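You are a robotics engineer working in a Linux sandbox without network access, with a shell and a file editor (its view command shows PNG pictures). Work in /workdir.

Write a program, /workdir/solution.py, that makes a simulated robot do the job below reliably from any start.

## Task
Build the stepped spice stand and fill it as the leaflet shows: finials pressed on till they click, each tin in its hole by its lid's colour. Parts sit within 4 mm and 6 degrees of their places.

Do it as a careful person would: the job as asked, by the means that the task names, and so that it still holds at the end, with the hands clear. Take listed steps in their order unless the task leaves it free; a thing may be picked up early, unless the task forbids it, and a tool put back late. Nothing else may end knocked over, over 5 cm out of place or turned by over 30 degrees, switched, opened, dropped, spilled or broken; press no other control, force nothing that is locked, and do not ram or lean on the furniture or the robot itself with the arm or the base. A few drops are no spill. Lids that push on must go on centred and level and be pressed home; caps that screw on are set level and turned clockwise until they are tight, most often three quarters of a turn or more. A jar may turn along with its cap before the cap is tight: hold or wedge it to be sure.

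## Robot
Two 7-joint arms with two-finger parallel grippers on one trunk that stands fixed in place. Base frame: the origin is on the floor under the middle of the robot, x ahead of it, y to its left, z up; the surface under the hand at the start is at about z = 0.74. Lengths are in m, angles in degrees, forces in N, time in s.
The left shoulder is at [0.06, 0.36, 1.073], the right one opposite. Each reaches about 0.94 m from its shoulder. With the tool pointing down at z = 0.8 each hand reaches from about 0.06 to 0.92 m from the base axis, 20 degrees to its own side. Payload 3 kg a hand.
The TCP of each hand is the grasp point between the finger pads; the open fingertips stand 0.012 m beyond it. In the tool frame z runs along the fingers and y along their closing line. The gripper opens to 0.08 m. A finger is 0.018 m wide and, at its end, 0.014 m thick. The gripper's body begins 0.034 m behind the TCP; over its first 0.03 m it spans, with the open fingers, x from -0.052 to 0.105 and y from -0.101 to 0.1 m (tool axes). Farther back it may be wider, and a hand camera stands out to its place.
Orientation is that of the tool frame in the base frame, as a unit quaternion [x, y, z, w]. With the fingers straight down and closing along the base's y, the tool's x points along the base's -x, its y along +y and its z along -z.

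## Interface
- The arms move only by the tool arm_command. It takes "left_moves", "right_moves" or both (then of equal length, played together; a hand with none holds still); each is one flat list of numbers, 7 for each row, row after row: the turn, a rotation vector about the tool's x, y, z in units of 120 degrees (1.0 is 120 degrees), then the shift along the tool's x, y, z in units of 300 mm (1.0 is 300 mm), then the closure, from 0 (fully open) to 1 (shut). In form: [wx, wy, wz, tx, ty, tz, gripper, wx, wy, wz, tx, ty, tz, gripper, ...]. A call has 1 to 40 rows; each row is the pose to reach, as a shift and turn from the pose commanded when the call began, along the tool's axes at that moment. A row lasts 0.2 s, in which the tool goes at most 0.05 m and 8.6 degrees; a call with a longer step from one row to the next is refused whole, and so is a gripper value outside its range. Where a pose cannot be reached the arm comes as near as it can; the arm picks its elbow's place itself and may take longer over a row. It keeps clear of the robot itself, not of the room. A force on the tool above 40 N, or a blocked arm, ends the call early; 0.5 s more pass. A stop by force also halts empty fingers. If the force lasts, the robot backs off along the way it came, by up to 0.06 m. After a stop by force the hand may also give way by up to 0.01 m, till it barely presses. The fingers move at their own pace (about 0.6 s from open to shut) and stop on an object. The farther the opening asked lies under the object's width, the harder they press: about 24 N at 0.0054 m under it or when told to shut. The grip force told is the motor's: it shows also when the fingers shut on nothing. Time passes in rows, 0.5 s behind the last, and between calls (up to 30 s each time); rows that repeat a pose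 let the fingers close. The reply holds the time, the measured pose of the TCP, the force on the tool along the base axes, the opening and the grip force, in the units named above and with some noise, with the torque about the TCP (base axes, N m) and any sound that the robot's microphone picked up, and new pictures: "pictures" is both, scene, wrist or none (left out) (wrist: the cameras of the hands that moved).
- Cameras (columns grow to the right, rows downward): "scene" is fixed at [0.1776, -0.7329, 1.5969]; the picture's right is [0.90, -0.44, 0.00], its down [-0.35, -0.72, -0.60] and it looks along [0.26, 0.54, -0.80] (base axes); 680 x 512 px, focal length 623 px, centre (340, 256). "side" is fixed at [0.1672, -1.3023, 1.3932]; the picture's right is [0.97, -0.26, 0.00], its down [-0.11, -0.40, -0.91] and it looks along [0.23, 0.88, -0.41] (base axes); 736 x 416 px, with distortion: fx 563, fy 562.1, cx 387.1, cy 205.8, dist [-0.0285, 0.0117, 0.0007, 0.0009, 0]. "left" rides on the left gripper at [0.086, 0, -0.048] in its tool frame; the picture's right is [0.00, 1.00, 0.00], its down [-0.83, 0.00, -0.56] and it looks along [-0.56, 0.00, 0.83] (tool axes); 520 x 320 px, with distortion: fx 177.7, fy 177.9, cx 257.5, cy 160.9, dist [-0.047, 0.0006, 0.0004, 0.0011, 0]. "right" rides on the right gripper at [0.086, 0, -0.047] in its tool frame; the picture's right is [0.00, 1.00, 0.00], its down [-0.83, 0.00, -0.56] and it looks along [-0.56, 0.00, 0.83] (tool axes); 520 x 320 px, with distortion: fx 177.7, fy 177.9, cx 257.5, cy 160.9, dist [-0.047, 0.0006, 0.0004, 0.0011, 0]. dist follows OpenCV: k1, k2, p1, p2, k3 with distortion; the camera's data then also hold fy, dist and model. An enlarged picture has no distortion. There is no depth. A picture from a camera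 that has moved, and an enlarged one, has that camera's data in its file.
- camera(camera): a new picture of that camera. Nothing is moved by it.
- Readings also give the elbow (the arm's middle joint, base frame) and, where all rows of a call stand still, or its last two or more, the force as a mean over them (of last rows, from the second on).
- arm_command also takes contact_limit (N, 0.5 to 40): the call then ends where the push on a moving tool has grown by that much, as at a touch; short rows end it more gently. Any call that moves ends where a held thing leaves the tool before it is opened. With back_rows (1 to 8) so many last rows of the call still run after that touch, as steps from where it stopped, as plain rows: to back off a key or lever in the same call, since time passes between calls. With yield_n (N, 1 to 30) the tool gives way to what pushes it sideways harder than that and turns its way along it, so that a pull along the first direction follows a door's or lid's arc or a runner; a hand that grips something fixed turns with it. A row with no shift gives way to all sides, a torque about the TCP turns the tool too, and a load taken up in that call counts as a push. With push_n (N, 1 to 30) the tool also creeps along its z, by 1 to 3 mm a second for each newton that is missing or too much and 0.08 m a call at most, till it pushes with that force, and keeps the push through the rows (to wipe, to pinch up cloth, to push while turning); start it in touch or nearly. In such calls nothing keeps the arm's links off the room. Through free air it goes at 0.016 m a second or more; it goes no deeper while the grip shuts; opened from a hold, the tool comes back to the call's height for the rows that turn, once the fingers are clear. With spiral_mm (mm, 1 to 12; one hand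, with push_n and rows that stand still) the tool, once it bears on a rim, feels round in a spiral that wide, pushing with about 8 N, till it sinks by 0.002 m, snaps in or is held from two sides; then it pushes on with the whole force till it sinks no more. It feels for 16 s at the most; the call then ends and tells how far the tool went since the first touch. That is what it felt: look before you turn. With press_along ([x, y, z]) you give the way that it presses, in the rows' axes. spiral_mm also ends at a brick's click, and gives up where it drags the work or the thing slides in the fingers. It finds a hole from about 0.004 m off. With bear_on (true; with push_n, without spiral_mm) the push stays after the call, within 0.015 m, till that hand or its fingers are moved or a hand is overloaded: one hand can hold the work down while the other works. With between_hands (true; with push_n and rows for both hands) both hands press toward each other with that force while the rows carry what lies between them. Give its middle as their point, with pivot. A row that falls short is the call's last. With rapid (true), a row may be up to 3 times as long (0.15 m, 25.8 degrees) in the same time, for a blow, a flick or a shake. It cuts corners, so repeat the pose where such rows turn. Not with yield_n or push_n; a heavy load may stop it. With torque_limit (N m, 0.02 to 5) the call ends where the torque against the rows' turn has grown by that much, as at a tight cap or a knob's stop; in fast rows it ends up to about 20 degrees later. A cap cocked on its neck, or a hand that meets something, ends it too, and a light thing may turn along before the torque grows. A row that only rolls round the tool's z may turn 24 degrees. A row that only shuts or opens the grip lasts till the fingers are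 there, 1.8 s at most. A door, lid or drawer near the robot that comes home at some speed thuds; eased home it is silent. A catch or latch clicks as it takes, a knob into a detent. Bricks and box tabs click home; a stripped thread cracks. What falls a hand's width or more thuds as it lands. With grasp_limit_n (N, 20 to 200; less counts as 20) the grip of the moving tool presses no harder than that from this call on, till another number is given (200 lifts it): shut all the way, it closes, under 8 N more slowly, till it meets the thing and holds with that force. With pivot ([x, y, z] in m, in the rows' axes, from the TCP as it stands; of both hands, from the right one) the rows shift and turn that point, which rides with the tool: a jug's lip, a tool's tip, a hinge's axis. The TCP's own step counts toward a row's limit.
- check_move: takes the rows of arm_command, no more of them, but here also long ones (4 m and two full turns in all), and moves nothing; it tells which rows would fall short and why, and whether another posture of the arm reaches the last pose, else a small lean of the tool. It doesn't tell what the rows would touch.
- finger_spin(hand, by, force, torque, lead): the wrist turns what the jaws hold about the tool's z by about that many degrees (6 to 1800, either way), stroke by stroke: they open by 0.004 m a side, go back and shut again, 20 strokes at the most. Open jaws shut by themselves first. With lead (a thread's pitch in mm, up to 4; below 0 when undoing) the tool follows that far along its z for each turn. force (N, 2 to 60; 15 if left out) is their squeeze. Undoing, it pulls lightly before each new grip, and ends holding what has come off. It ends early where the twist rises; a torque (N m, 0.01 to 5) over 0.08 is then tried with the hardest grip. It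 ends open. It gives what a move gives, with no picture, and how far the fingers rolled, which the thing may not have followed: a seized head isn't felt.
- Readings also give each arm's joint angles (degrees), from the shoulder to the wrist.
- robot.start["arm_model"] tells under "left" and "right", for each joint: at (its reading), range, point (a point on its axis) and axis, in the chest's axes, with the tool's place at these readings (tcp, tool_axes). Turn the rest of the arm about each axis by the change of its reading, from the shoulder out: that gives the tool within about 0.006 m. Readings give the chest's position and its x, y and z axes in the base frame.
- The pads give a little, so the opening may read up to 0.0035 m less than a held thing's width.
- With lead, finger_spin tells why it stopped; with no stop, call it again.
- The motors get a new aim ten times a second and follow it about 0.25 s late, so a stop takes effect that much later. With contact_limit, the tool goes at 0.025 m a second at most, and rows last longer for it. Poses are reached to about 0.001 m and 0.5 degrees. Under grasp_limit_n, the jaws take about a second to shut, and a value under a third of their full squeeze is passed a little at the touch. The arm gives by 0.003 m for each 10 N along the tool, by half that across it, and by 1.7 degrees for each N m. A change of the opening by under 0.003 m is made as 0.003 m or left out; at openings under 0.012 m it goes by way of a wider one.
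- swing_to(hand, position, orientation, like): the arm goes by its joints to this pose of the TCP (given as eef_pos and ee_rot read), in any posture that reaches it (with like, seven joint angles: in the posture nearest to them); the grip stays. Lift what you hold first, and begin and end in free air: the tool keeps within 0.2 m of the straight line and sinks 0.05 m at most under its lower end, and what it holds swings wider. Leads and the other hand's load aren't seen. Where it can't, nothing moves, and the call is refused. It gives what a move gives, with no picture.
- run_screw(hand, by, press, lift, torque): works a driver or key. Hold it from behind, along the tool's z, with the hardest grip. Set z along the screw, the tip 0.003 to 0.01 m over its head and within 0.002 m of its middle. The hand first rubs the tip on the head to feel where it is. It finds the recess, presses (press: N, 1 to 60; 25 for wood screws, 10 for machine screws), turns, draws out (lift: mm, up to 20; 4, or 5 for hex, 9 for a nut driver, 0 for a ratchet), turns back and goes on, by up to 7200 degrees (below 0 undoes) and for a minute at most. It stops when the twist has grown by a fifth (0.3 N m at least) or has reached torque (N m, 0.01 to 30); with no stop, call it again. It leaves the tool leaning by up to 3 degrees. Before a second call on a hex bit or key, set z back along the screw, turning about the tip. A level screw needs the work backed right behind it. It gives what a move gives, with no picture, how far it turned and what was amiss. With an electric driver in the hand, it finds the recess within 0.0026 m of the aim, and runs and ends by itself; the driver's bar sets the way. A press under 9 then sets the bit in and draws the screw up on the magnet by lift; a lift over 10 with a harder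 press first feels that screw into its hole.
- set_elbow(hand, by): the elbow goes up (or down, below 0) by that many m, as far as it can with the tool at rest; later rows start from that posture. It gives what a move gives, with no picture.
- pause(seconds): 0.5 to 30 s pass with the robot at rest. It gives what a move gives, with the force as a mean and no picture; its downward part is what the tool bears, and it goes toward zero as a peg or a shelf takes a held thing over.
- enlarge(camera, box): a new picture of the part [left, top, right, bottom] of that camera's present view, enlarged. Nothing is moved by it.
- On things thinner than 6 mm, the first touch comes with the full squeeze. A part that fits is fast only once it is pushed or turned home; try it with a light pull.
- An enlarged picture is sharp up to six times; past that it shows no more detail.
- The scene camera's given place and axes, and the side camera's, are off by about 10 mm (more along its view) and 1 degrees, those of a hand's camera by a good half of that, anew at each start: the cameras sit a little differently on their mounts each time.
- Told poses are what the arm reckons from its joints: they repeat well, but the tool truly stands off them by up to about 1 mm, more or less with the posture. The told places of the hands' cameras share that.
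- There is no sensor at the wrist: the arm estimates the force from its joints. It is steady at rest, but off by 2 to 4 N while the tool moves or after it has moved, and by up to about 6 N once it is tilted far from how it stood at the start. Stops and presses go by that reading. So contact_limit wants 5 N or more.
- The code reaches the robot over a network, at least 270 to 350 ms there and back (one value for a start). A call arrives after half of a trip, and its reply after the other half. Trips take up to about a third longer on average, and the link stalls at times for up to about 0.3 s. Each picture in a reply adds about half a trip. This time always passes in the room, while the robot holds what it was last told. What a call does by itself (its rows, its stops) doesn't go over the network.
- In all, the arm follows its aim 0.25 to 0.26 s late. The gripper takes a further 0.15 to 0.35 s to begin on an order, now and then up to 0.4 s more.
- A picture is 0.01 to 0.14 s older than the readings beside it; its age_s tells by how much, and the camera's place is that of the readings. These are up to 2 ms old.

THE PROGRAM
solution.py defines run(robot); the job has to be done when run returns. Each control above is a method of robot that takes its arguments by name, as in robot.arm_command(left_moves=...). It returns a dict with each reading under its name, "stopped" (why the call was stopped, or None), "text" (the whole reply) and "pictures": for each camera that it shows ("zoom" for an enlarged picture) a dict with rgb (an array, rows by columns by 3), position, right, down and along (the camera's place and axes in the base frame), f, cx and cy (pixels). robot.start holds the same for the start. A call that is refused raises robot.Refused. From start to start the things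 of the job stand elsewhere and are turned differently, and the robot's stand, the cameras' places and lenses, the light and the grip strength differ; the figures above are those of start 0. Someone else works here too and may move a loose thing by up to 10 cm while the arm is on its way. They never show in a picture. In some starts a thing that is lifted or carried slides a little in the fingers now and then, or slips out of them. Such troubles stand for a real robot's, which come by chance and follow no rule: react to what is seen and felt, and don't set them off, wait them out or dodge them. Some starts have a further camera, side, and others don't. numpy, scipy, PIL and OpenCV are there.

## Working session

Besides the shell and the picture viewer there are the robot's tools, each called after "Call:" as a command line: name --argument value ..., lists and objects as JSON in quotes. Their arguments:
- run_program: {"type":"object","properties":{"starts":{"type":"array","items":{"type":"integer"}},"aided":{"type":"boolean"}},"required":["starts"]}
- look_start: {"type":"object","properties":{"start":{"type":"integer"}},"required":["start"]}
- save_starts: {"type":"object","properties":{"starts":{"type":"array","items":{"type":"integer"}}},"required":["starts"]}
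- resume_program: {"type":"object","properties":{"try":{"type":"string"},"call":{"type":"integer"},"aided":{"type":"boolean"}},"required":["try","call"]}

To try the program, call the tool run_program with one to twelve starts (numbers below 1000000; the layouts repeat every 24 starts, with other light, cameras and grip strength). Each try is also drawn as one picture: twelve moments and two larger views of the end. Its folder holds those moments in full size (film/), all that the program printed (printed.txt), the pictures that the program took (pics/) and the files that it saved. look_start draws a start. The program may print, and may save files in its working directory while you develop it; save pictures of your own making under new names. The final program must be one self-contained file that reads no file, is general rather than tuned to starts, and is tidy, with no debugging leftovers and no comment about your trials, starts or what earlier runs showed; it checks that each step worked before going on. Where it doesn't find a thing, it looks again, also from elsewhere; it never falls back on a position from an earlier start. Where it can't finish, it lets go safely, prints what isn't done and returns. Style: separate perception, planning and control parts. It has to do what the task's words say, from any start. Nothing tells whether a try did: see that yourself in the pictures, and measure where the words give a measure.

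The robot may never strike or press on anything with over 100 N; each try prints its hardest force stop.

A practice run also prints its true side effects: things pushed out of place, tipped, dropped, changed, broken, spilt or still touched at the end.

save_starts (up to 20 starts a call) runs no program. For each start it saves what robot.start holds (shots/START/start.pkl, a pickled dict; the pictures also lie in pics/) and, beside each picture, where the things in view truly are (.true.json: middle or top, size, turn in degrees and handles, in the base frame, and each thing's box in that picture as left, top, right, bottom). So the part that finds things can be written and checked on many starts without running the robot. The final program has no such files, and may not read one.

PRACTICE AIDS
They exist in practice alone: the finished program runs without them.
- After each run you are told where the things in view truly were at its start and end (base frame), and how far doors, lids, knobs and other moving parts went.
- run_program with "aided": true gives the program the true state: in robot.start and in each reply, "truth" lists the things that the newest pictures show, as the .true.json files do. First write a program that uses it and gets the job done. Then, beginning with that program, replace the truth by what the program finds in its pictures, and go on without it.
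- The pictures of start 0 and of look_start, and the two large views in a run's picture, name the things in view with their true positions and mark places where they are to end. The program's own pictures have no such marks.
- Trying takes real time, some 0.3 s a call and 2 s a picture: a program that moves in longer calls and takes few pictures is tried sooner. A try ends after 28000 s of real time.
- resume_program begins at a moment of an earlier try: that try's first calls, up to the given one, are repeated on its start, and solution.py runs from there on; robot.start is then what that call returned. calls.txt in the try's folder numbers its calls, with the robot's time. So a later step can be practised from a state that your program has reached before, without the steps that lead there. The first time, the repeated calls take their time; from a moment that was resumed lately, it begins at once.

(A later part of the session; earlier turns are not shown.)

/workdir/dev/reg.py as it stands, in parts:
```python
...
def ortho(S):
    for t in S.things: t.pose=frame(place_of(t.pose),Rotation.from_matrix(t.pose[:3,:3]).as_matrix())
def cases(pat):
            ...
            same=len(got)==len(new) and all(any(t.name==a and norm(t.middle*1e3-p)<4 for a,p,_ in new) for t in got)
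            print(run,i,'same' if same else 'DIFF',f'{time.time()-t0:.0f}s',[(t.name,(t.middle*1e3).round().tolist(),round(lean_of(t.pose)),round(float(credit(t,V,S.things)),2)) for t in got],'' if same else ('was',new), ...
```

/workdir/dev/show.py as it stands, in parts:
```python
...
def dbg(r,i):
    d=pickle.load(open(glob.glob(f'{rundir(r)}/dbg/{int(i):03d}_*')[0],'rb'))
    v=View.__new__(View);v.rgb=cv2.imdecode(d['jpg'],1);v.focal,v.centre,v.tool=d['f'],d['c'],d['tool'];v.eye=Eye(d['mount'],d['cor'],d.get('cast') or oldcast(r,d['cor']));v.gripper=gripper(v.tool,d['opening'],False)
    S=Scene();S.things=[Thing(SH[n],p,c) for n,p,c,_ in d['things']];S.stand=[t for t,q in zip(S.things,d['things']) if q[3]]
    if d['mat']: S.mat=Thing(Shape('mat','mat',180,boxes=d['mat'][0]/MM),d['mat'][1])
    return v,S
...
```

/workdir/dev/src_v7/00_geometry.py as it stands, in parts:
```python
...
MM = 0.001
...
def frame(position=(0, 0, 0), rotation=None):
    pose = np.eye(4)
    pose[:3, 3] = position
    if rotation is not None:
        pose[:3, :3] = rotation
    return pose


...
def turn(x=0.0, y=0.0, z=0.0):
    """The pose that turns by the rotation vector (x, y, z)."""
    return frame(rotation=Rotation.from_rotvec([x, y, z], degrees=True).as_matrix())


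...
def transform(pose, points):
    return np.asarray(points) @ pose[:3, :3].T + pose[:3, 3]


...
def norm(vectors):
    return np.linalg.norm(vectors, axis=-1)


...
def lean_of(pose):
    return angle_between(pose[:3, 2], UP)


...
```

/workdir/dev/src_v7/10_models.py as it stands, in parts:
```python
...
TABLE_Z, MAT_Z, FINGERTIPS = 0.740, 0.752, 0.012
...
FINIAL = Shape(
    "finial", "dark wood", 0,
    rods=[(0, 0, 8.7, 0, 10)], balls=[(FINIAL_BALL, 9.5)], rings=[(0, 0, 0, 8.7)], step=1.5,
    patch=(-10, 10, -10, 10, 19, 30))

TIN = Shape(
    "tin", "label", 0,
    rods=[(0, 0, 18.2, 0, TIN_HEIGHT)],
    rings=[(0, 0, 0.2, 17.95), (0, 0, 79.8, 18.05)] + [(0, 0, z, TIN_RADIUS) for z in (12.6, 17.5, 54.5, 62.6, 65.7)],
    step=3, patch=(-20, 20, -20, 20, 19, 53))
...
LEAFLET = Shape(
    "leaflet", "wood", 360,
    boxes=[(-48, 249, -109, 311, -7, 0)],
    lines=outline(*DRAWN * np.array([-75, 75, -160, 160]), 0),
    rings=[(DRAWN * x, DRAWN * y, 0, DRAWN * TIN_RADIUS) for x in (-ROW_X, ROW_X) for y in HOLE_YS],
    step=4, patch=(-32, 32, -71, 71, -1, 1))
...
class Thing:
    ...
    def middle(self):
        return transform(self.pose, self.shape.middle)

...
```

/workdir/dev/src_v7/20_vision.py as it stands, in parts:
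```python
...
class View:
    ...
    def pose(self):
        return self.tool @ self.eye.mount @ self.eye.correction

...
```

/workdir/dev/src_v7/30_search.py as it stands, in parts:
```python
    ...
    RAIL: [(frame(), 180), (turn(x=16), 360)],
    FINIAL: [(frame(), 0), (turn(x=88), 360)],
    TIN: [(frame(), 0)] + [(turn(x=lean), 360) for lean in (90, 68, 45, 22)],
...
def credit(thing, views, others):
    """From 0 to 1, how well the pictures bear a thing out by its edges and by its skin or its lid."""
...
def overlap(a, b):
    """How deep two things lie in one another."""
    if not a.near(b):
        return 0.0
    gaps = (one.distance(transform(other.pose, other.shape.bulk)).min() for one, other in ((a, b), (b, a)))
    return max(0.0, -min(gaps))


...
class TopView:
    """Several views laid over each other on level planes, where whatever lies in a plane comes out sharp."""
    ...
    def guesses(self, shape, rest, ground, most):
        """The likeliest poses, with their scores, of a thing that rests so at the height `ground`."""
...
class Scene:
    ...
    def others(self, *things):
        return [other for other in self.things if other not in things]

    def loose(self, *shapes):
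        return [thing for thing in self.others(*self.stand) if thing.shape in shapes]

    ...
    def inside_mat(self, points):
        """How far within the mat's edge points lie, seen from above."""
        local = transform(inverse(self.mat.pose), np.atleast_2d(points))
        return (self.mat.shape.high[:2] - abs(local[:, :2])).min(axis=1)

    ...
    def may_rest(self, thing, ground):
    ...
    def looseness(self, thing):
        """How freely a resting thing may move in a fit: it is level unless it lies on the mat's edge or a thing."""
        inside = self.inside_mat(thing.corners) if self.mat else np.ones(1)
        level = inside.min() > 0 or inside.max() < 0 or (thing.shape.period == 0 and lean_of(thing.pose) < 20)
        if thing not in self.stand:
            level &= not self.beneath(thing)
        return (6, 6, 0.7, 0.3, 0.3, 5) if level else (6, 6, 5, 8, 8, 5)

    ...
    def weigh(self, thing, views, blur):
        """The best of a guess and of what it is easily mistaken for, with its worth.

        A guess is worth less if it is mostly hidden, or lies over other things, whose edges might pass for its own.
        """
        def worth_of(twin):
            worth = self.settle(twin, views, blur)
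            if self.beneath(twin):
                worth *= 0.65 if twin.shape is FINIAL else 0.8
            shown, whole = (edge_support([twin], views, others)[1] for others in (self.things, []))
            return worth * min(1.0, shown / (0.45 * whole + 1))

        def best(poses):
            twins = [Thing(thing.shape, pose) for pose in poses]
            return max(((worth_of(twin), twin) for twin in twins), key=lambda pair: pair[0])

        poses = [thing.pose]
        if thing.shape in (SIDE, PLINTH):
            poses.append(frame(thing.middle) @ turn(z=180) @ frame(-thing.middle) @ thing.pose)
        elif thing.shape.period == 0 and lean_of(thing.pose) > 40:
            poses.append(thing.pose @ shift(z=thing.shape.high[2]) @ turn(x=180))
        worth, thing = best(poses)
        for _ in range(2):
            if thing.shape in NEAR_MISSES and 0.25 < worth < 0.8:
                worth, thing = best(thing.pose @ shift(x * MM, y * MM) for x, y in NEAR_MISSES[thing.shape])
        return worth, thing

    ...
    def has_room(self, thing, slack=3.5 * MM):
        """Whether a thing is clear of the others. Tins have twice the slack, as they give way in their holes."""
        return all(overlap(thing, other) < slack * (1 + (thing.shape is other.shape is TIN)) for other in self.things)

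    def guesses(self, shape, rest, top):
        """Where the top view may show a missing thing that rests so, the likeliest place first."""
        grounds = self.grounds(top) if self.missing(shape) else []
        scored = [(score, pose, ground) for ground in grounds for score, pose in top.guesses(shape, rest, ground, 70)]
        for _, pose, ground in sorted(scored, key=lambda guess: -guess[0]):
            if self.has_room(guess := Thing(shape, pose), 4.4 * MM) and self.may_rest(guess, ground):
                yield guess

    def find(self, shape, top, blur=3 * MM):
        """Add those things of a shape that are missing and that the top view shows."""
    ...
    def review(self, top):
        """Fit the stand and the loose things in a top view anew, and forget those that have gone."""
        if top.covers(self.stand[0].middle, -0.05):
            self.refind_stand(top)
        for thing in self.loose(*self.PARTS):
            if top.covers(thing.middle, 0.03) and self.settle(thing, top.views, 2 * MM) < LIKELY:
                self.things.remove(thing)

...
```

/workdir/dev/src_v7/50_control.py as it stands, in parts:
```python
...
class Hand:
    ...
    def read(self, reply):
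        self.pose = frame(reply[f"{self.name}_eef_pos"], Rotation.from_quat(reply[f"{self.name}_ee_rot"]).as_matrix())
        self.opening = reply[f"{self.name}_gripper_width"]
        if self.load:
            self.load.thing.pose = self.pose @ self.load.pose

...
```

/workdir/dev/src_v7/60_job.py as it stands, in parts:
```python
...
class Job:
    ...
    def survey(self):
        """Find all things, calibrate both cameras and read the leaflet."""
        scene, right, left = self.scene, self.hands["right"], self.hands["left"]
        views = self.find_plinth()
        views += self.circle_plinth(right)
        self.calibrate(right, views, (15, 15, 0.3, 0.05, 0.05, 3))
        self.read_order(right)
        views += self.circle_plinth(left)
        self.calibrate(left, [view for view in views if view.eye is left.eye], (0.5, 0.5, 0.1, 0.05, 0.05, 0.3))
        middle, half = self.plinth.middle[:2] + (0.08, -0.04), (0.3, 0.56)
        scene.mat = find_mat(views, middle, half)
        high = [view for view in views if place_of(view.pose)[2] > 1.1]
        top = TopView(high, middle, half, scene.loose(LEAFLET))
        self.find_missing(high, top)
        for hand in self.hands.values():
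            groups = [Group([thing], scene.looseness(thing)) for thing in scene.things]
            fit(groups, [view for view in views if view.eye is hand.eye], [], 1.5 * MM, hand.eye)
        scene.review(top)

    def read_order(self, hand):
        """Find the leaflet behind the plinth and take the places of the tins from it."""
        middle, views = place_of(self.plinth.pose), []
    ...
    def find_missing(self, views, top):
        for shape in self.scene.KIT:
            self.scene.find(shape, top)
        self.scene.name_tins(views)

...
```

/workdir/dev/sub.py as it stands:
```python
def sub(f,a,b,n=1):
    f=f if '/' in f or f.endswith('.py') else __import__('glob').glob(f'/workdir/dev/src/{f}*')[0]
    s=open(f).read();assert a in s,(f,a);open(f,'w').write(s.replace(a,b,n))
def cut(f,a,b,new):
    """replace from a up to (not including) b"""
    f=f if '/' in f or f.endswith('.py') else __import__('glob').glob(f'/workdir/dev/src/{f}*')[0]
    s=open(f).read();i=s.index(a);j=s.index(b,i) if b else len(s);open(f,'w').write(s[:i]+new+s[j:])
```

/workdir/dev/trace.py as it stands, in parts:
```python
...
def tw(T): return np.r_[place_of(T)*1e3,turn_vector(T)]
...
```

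View /tmp/a.png

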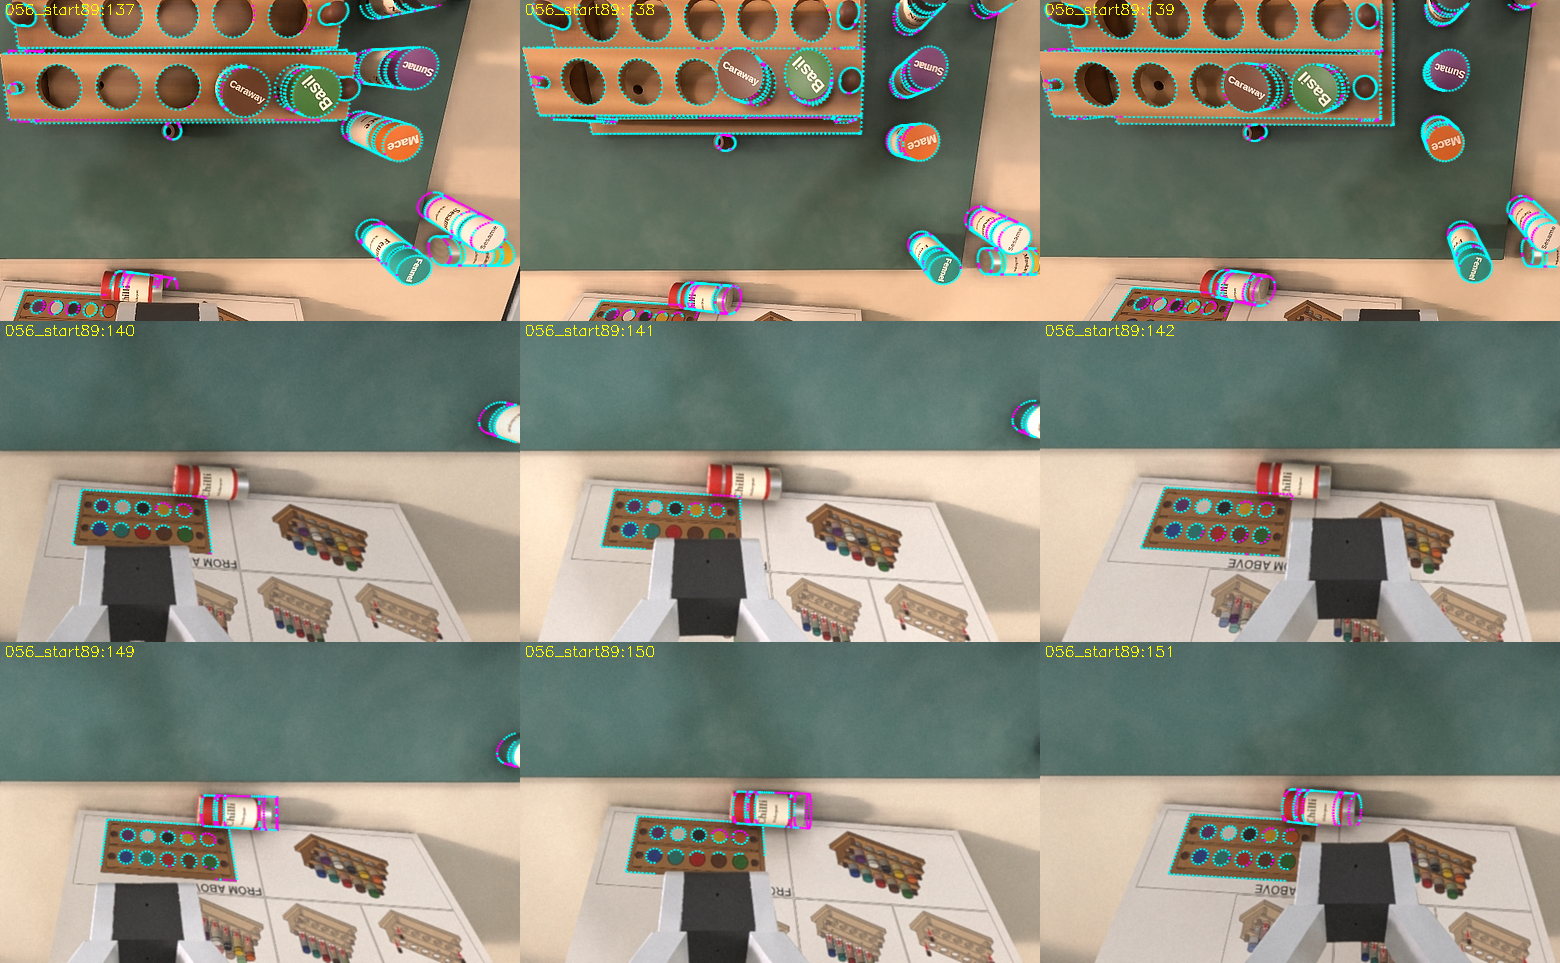

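```bash
cd /workdir/dev; cat > /tmp/t.py <<'E'
from reg import *
run='056_start89'
for i,spot in((137,(.64,.03)),(140,(.81,-.09)),(149,(.8,-.11))):
    V=[dbg(run,k)[0] for k in range(i,i+3)];S=dbg(run,i)[1];ortho(S)
    S.things=[t for t in S.things if t.colour!='red'];L=S.loose(LEAFLET)[0]
    print(i,'leaflet',tw(L.pose),lean_of(L.pose),transform(L.pose,[[-.048,0,0],[-.048,-.109,0],[-.048,.311,0]])*1e3)
    top=TopView(V,spot,(0.19,0.22))
    for s,p in top.guesses(TIN,1,TABLE_Z,4):
        g=Thing(TIN,p);w,t=S.weigh(g,V,3*MM)
        print(round(s,2),g.middle*1e3,'room',S.has_room(g,4.4*MM),overlap(g,L)*1e3,S.may_rest(g,TABLE_Z),'->',round(w,2),t.middle*1e3,round(lean_of(t.pose)),S.has_room(t),overlap(t,L)*1e3)
E
OMP_NUM_THREADS=1 python3 -c "exec(open('/tmp/t.py').read())"
```

```text
137 leaflet [ 845.742 -183.825  786.434    0.177  -60.976   -3.162] 60.967663346203956 [[ 822.514 -181.578  744.489]
 [ 817.737 -290.427  741.302]
 [ 836.144  128.99   753.58 ]]
0.27 [ 815.169 -105.651  758.2  ] room False 5.079614737959835 True -> 0.87 [ 817.484 -104.474  758.246] 90 False 6.04281625173014
0.2 [ 795.    -103.144  758.2  ] room True 0.0 True -> 0.34 [ 797.645 -103.045  755.836] 87 True 0.0
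0.16 [ 795.169 -163.151  758.2  ] room True 0.0 True -> 0.38 [ 795.429 -166.825  759.473] 100 True 0.0
0.14 [ 794.747 -154.339  758.2  ] room True 0.0 True -> 0.37 [ 792.866 -151.256  763.88 ] 97 True 0.0
140 leaflet [ 845.742 -183.825  786.434    0.177  -60.976   -3.162] 60.967663346203956 [[ 822.514 -181.578  744.489]
 [ 817.737 -290.427  741.302]
 [ 836.144  128.99   753.58 ]]
0.37 [ 815.169 -105.651  758.2  ] room False 5.079614737956291 True -> 0.84 [ 814.207 -106.08   758.361] 90 False 3.6900810711497556
0.36 [ 795.    -105.644  758.2  ] room True 0.0 True -> 0.46 [ 797.301 -104.527  753.989] 92 True 0.0
0.24 [ 795.169 -170.651  758.2  ] room True 0.0 True -> 0.43 [ 797.339 -171.355  753.821] 89 True 0.0
0.21 [807.5   -93.144 758.2  ] room True 0.0 True -> 0.54 [815.019 -93.086 758.617] 90 False 3.8779507127450867
149 leaflet [ 845.742 -183.825  786.434    0.177  -60.976   -3.162] 60.967663346203956 [[ 822.514 -181.578  744.489]
 [ 817.737 -290.427  741.302]
 [ 836.144  128.99   753.58 ]]
0.37 [ 815.169 -105.651  758.2  ] room False 5.0796147379561125 True -> 0.81 [ 814.58  -106.228  757.896] 90 False 4.3111921682852925
0.32 [ 795.    -105.644  758.2  ] room True 0.0 True -> 0.46 [ 798.252 -104.245  752.089] 93 True 0.0
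0.23 [ 795.169 -170.651  758.2  ] room True 0.0 True -> 0.42 [ 797.761 -170.857  752.387] 90 True 0.0
0.2 [810.701 -97.96  758.2  ] room False 15.663611888475277 True -> 0.39 [807.578 -99.736 764.046] 90 False 13.882300366260521
```

```bash
cd /workdir/dev; cat > /tmp/e.py <<'E'
from sub import *
sub('10',"rings=[(0, 0, 0, 8.7)], step=1.5,\n    patch=(-10, 10, -10, 10, 19, 30))","rings=[(0, 0, 0, 8.7), (0, 0, 0, 4.45)],\n    step=1.5, patch=(-10, 10, -10, 10, 19, 30))")
sub('30','''        """Whether a thing is clear of the others. Tins have twice the slack, as they give way in their holes."""
        return all(overlap(thing, other) < slack * (1 + (thing.shape is other.shape is TIN)) for other in self.things)
''','''        """Whether a thing is clear of the others. Tins give way in their holes, and the leaflet is known roughly."""
        return all(overlap(thing, other) < slack * (1 + (thing.shape is other.shape is TIN or other.shape is LEAFLET))
                   for other in self.things)
''')
sub('30','''        inside = self.inside_mat(thing.corners) if self.mat else np.ones(1)
''','''        if thing.shape is FINIAL and lean_of(thing.pose) > 110:  # on its ball, leaning on something
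            return 6, 6, 2, 25, 25, 25
        inside = self.inside_mat(thing.corners) if self.mat else np.ones(1)
''')
sub('30',"        elif thing.shape.period == 0 and lean_of(thing.pose) > 40:","        elif thing.shape is FINIAL or (thing.shape is TIN and lean_of(thing.pose) > 40):")
sub('60','''        scene.review(top)

    def read_order''','''        scene.review(top)
        self.find_missing(high, top)

    def read_order''')
E
python3 /tmp/e.py; cat > /tmp/t.py <<'E'
from reg import *
run='056_start89'
for i,spot in((54,(.64,-.01)),(57,(.73,-.03)),(65,(.6,-.05)),(68,(.48,-.03)),(71,(.73,-.03)),(79,(.6,-.05)),(104,(.6,-.05)),(159,(.51,-.05))):
    V=[dbg(run,k)[0] for k in range(i,i+3)];S=dbg(run,i)[1];ortho(S)
    S.things=[t for t in S.things if not(t.shape is FINIAL and norm(t.middle[:2]-(.6,-.05))<.02)];b=list(S.things)
    top=TopView(V,spot,(0.19,0.22));t0=time.time();S.find(FINIAL,top)
    print(i,[(t.middle*1e3,round(lean_of(t.pose)),t.pose[:3,2],round(credit(t,V,S.things),2)) for t in S.things if t not in b],round(time.time()-t0))
E
OMP_NUM_THREADS=1 python3 -c "exec(open('/tmp/t.py').read())"
```

```text
54 [] 8
57 [(array([599.829, -48.168, 763.166]), 0, array([-0.   , -0.001,  1.   ]), np.float64(0.6))] 10
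65 [] 7
68 [] 7
71 [(array([599.011, -49.606, 761.122]), 86, array([0.451, 0.889, 0.074]), np.float64(0.63))] 12
79 [(array([599.003, -48.311, 763.663]), 0, array([-0., -0.,  1.]), np.float64(0.51))] 6
104 [] 7
159 [] 7Traceback (most recent call last):
  File "/tmp/e.py", line 1, in <module>
    from sub import *
ModuleNotFoundError: No module named 'sub'
```

```bash
cd /workdir/dev; export PYTHONPATH=/workdir/dev OMP_NUM_THREADS=1; python3 /tmp/e.py && python3 /tmp/t.py
```

```text
Traceback (most recent call last):
  File "/tmp/t.py", line 1, in <module>
    from reg import *
  File "/workdir/dev/reg.py", line 2, in <module>
    from show import *
  File "/workdir/dev/show.py", line 2, in <module>
    from off import *
  File "/workdir/dev/off.py", line 4, in <module>
    from mont import mont
  File "/workdir/mont.py", line 1, in <module>
    import sys,pickle,numpy as np,cv2
ModuleNotFoundError: No module named 'cv2'
```

```bash
cd /workdir/dev; echo $PYTHONPATH; cat > py <<'E'
#!/bin/sh
cd /workdir/dev; OMP_NUM_THREADS=1 PYTHONPATH=/workdir/dev:$PYTHONPATH exec python3 "$@"
E
chmod +x py; ./py /tmp/t.py
```

```text
54 [(array([599.212, -48.572, 763.245]), 149, array([ 0.114,  0.503, -0.857]), np.float64(0.54))] 10
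57 [(array([599.829, -48.168, 763.166]), 0, array([-0.   , -0.001,  1.   ]), np.float64(0.6))] 11
65 [(array([599.442, -48.775, 764.13 ]), 149, array([ 0.119,  0.497, -0.86 ]), np.float64(0.68))] 2
68 [] 7
71 [(array([599.096, -49.492, 761.321]), 85, array([0.473, 0.877, 0.079]), np.float64(0.65))] 12
79 [(array([599.003, -48.311, 763.663]), 0, array([-0., -0.,  1.]), np.float64(0.51))] 7
104 [(array([599.144, -49.184, 763.95 ]), 150, array([ 0.089,  0.5  , -0.862]), np.float64(0.74))] 3
159 [] 8
```

```bash
cd /workdir/dev; cat > /tmp/e.py <<'E'
from sub import *
sub('10',"patch=(-10, 10, -10, 10, 19, 30))","patch=(-6, 6, -6, 6, -1, 30))")
sub('30',"FINIAL: [(frame(), 0), (turn(x=88), 360)],","FINIAL: [(frame(), 0), (turn(x=88), 360), (turn(x=150), 360)],")
E
./py /tmp/e.py; ./py /tmp/t.py; cat > regf.py <<'E'
"""regf.py out k/n : redo saved inspections in which a finial was missing"""
from reg import *
C=[c for c in cases('02[1-9]*,03*,04*') if 'finial' in c[4] or any(n[0]=='finial' for n in c[3])]
k,n=map(int,sys.argv[2].split('/'));print(len(C))
with open(sys.argv[1],'w') as f:
    for run,i,spot,new,miss in C[k::n]:
        try: V=[dbg(run,k)[0] for k in range(i,i+3)];S=dbg(run,i)[1];ortho(S)
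        except Exception as e: continue
        new=[x for x in new if x[0]=='finial']
        for _,p,_ in new: S.things.remove(min((t for t in S.things if t.name=='finial'),key=lambda t:norm(t.middle*1e3-p)))
        b=list(S.things);t0=time.time();S.find(FINIAL,TopView(V,spot,(0.19,0.22)));got=[t for t in S.things if t not in b]
        same=len(got)==len(new) and all(any(norm(t.middle*1e3-p)<4 and abs(lean_of(t.pose)-l)<15 for _,p,l in new) for t in got)
        print(run,i,'same' if same else 'DIFF',f'{time.time()-t0:.0f}s',[((t.middle*1e3).round().tolist(),round(lean_of(t.pose)),round(float(credit(t,V,S.things)),2)) for t in got],'' if same else ('was',new),file=f,flush=True)
E
(./py regf.py /tmp/r0.txt 0/2 & ./py regf.py /tmp/r1.txt 1/2; wait); cat /tmp/r0.txt /tmp/r1.txt | sort
```

```text
54 [(array([599.026, -48.417, 764.001]), 148, array([ 0.108,  0.512, -0.852]), np.float64(0.79))] 4
57 [(array([599.283, -48.522, 762.485]), 150, array([ 0.151,  0.481, -0.863]), np.float64(0.87))] 13
65 [(array([599.38 , -48.749, 763.876]), 149, array([ 0.111,  0.499, -0.86 ]), np.float64(0.76))] 1
68 [] 12
71 [(array([599.633, -48.979, 763.73 ]), 150, array([ 0.127,  0.483, -0.867]), np.float64(0.86))] 12
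79 [(array([599.252, -48.96 , 764.734]), 149, array([ 0.096,  0.511, -0.854]), np.float64(0.74))] 9
104 [(array([598.991, -49.138, 764.375]), 149, array([ 0.084,  0.503, -0.86 ]), np.float64(0.74))] 2
159 [] 13
107
107
021_start27 69 same 1s [([620.0, -251.0, 764.0], 0, 0.88)] 
033_start50 66 DIFF 14s [([592.0, -255.0, 764.0], 0, 0.68)] ('was', [])
033_start50 75 same 1s [([592.0, -256.0, 764.0], 0, 0.83)] 
033_start54 68 same 1s [([576.0, -348.0, 764.0], 0, 0.89)] 
033_start55 70 same 1s [([581.0, -379.0, 764.0], 0, 0.96)] 
034_start6 102 DIFF 9s [] ('was', [('finial', [359.0, 139.0, 839.0], 91)])
034_start6 105 same 2s [] 
034_start6 118 same 12s [] 
034_start6 121 same 14s [] 
034_start6 133 same 10s [([437.0, -385.0, 764.0], 0, 0.51)] 
034_start6 31 same 11s [] 
034_start6 34 same 14s [] 
034_start6 40 same 14s [([437.0, -385.0, 765.0], 0, 0.52)] 
034_start6 43 same 13s [] 
034_start6 46 same 2s [] 
034_start6 65 same 11s [] 
034_start6 68 same 13s [] 
034_start6 77 DIFF 9s [] ('was', [('finial', [556.0, -73.0, 769.0], 88)])
034_start6 80 same 12s [([436.0, -385.0, 764.0], 0, 0.51)] 
034_start6 84 same 8s [] 
034_start6 87 same 8s [] 
034_start7 36 same 11s [([599.0, -357.0, 763.0], 0, 0.63)] 
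034_start7 39 DIFF 11s [([526.0, -234.0, 758.0], 93, 0.56)] ('was', [])
034_start7 42 same 4s [([720.0, -432.0, 750.0], 84, 0.8)] 
034_start9 36 same 1s [([567.0, -350.0, 764.0], 0, 0.83)] 
035_start6 1 same 8s [] 
035_start6 25 same 9s [([436.0, -385.0, 765.0], 4, 0.71)] 
035_start6 28 same 11s [([519.0, -354.0, 764.0], 0, 0.53)] 
035_start6 31 same 11s [([443.0, -401.0, 764.0], 0, 0.63)] 
035_start6 34 same 12s [] 
035_start6 4 same 9s [] 
035_start6 64 same 15s [([449.0, -468.0, 764.0], 0, 0.66), ([551.0, -443.0, 764.0], 0, 0.62), ([465.0, -452.0, 764.0], 0, 0.6)] 
038_start7 1 same 10s [([599.0, -357.0, 764.0], 0, 0.66)] 
038_start7 28 same 4s [([720.0, -432.0, 750.0], 85, 0.76)] 
038_start7 4 same 9s [] 
041_start60 20 DIFF 11s [] ('was', [('finial', [466.0, -8.0, 765.0], 85)])
041_start60 28 DIFF 12s [] ('was', [('finial', [466.0, -9.0, 765.0], 85)])
041_start60 32 DIFF 11s [] ('was', [('finial', [470.0, -7.0, 768.0], 0)])
041_start63 67 same 1s [([717.0, -334.0, 764.0], 0, 0.95)] 
042_start68 66 same 1s [([749.0, -296.0, 764.0], 0, 0.82)] 
042_start68 70 same 1s [([734.0, -358.0, 764.0], 0, 0.88)] 
044_start0 70 same 1s [([557.0, -142.0, 764.0], 0, 0.83)] 
044_start10 117 same 1s [([815.0, -338.0, 751.0], 0, 0.73)] 
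044_start10 31 same 9s [] 
044_start10 34 same 8s [] 
044_start10 43 same 14s [([817.0, -359.0, 746.0], 98, 0.77)] 
044_start10 46 same 7s [] 
044_start10 55 DIFF 2s [([807.0, -801.0, 749.0], 88, 0.76)] ('was', [('finial', [809.0, -801.0, 752.0], 88)])
044_start11 142 DIFF 16s [] ('was', [('finial', [454.0, -214.0, 761.0], 92)])
044_start11 31 DIFF 16s [([558.0, -339.0, 760.0], 105, 0.7), ([454.0, -212.0, 761.0], 88, 0.54)] ('was', [('finial', [557.0, -338.0, 762.0], 88), ('finial', [454.0, -212.0, 761.0], 88)])
044_start11 43 same 12s [([557.0, -338.0, 761.0], 88, 0.61)] 
044_start11 63 DIFF 8s [] ('was', [('finial', [455.0, -214.0, 757.0], 92)])
044_start11 66 same 11s [([454.0, -211.0, 758.0], 88, 0.55)] 
044_start11 72 same 11s [([558.0, -338.0, 758.0], 88, 0.57)] 
044_start11 75 DIFF 13s [([558.0, -339.0, 758.0], 92, 0.51)] ('was', [])
044_start11 78 same 9s [] 
044_start11 81 same 5s [([557.0, -338.0, 761.0], 88, 0.73)] 
044_start3 79 same 1s [([537.0, -135.0, 764.0], 0, 0.89)] 
044_start3 97 same 1s [([572.0, -203.0, 764.0], 0, 0.89)] 
044_start5 70 same 1s [([574.0, -339.0, 764.0], 0, 0.78)] 
044_start5 85 same 1s [([611.0, -288.0, 763.0], 0, 0.76)] 
044_start7 31 same 9s [([589.0, -333.0, 764.0], 0, 0.61)] 
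044_start7 34 same 7s [] 
044_start7 40 DIFF 15s [([596.0, -271.0, 764.0], 0, 0.55)] ('was', [])
044_start7 43 same 12s [([596.0, -271.0, 764.0], 0, 0.64)] 
045_start11 1 DIFF 20s [([557.0, -339.0, 761.0], 104, 0.68), ([454.0, -212.0, 761.0], 88, 0.56)] ('was', [('finial', [557.0, -338.0, 761.0], 88), ('finial', [454.0, -213.0, 761.0], 92)])
045_start11 10 same 16s [] 
045_start11 111 DIFF 14s [([454.0, -211.0, 757.0], 88, 0.6)] ('was', [('finial', [604.0, -329.0, 764.0], 0)])
045_start11 121 same 14s [([454.0, -211.0, 757.0], 88, 0.57)] 
045_start11 25 DIFF 11s [([508.0, 150.0, 808.0], 84, 0.52)] ('was', [('finial', [503.0, 153.0, 823.0], 87), ('finial', [507.0, 149.0, 808.0], 92)])
045_start11 4 same 13s [] 
045_start11 7 same 12s [([453.0, -215.0, 762.0], 88, 0.62)] 
046_start11 1 DIFF 18s [([557.0, -339.0, 760.0], 107, 0.68), ([454.0, -212.0, 758.0], 92, 0.58)] ('was', [('finial', [557.0, -338.0, 761.0], 88), ('finial', [454.0, -213.0, 761.0], 92)])
046_start11 10 same 20s [([557.0, -338.0, 761.0], 88, 0.61)] 
046_start11 117 same 11s [([495.0, -376.0, 764.0], 0, 0.61)] 
046_start11 127 same 10s [([496.0, -377.0, 764.0], 0, 0.55)] 
046_start11 16 same 16s [] 
046_start11 19 DIFF 16s [([449.0, -215.0, 777.0], 26, 0.58)] ('was', [])
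046_start11 37 DIFF 11s [([507.0, 154.0, 812.0], 88, 0.52)] ('was', [('finial', [505.0, 155.0, 822.0], 87)])
046_start11 4 same 11s [] 
046_start11 40 same 20s [([454.0, -212.0, 761.0], 88, 0.62)] 
046_start11 7 same 11s [] 
047_start11 1 DIFF 18s [([557.0, -339.0, 761.0], 105, 0.69), ([454.0, -212.0, 761.0], 88, 0.56)] ('was', [('finial', [557.0, -338.0, 761.0], 88), ('finial', [454.0, -213.0, 761.0], 92)])
048_start11 1 DIFF 21s [([557.0, -339.0, 760.0], 107, 0.68), ([454.0, -212.0, 758.0], 92, 0.58)] ('was', [('finial', [557.0, -338.0, 761.0], 88), ('finial', [454.0, -213.0, 761.0], 92)])
049_start13 59 same 1s [([502.0, -325.0, 764.0], 0, 0.83)] 
049_start14 80 same 2s [([668.0, 47.0, 763.0], 0, 0.79)] 
049_start17 169 same 24s [] 
049_start17 197 same 9s [] 
049_start17 44 same 6s [([762.0, -286.0, 764.0], 0, 0.75), ([629.0, -238.0, 758.0], 88, 0.72)] 
049_start17 73 same 13s [] 
049_start19 20 same 10s [] 
049_start19 44 same 1s [([709.0, -249.0, 764.0], 0, 0.75)] 
049_start19 89 same 1s [([571.0, 111.0, 764.0], 0, 0.85)] 
049_start20 153 same 17s [] 
049_start20 195 same 19s [] 
049_start20 204 same 14s [] 
049_start20 313 same 13s [([438.0, -69.0, 782.0], 84, 0.81)] 
049_start20 73 same 16s [] 
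049_start21 103 same 1s [([600.0, -294.0, 760.0], 88, 0.81)] 
049_start21 31 same 10s [] 
049_start21 34 same 7s [] 
049_start21 46 same 3s [([813.0, -540.0, 745.0], 88, 0.74)] 
049_start21 85 same 1s [([591.0, -267.0, 764.0], 0, 0.89)] 
049_start21 98 same 2s [([819.0, -527.0, 749.0], 88, 0.82)] 
049_start22 65 same 2s [([505.0, -116.0, 763.0], 0, 0.79)] 
049_start23 22 same 1s [([484.0, -403.0, 764.0], 0, 0.78)] 
049_start23 81 same 1s [([506.0, -331.0, 764.0], 0, 0.82)] 
```

```bash
cd /workdir/dev; ls; ls src; wc -l src/*
```

```text
base0.py
build.sh
crop.py
e1.py
e2.py
e3.py
e4.py
e5.py
e6.py
e7.py
e8.py
e9.py
m1.py
m2.py
m3.py
mc.py
meas.py
off.py
phantom.py
py
reg.py
regf.py
resume.py
show.py
src
src_v1
src_v2
src_v3
src_v4
src_v5
src_v6
src_v7
sub.py
t1.py
t10.py
t11.py
t12.py
t2.py
t3.py
t4.py
t5.py
t6.py
t7.py
t8.py
t9.py
tr
trace.py
x_f1.py
x_go.py
x_st.py
x_st2.py
00_geometry.py
10_models.py
20_vision.py
30_search.py
40_planning.py
50_control.py
60_job.py
   103 src/00_geometry.py
   270 src/10_models.py
   210 src/20_vision.py
   401 src/30_search.py
   413 src/40_planning.py
   183 src/50_control.py
   473 src/60_job.py
  2053 total
```

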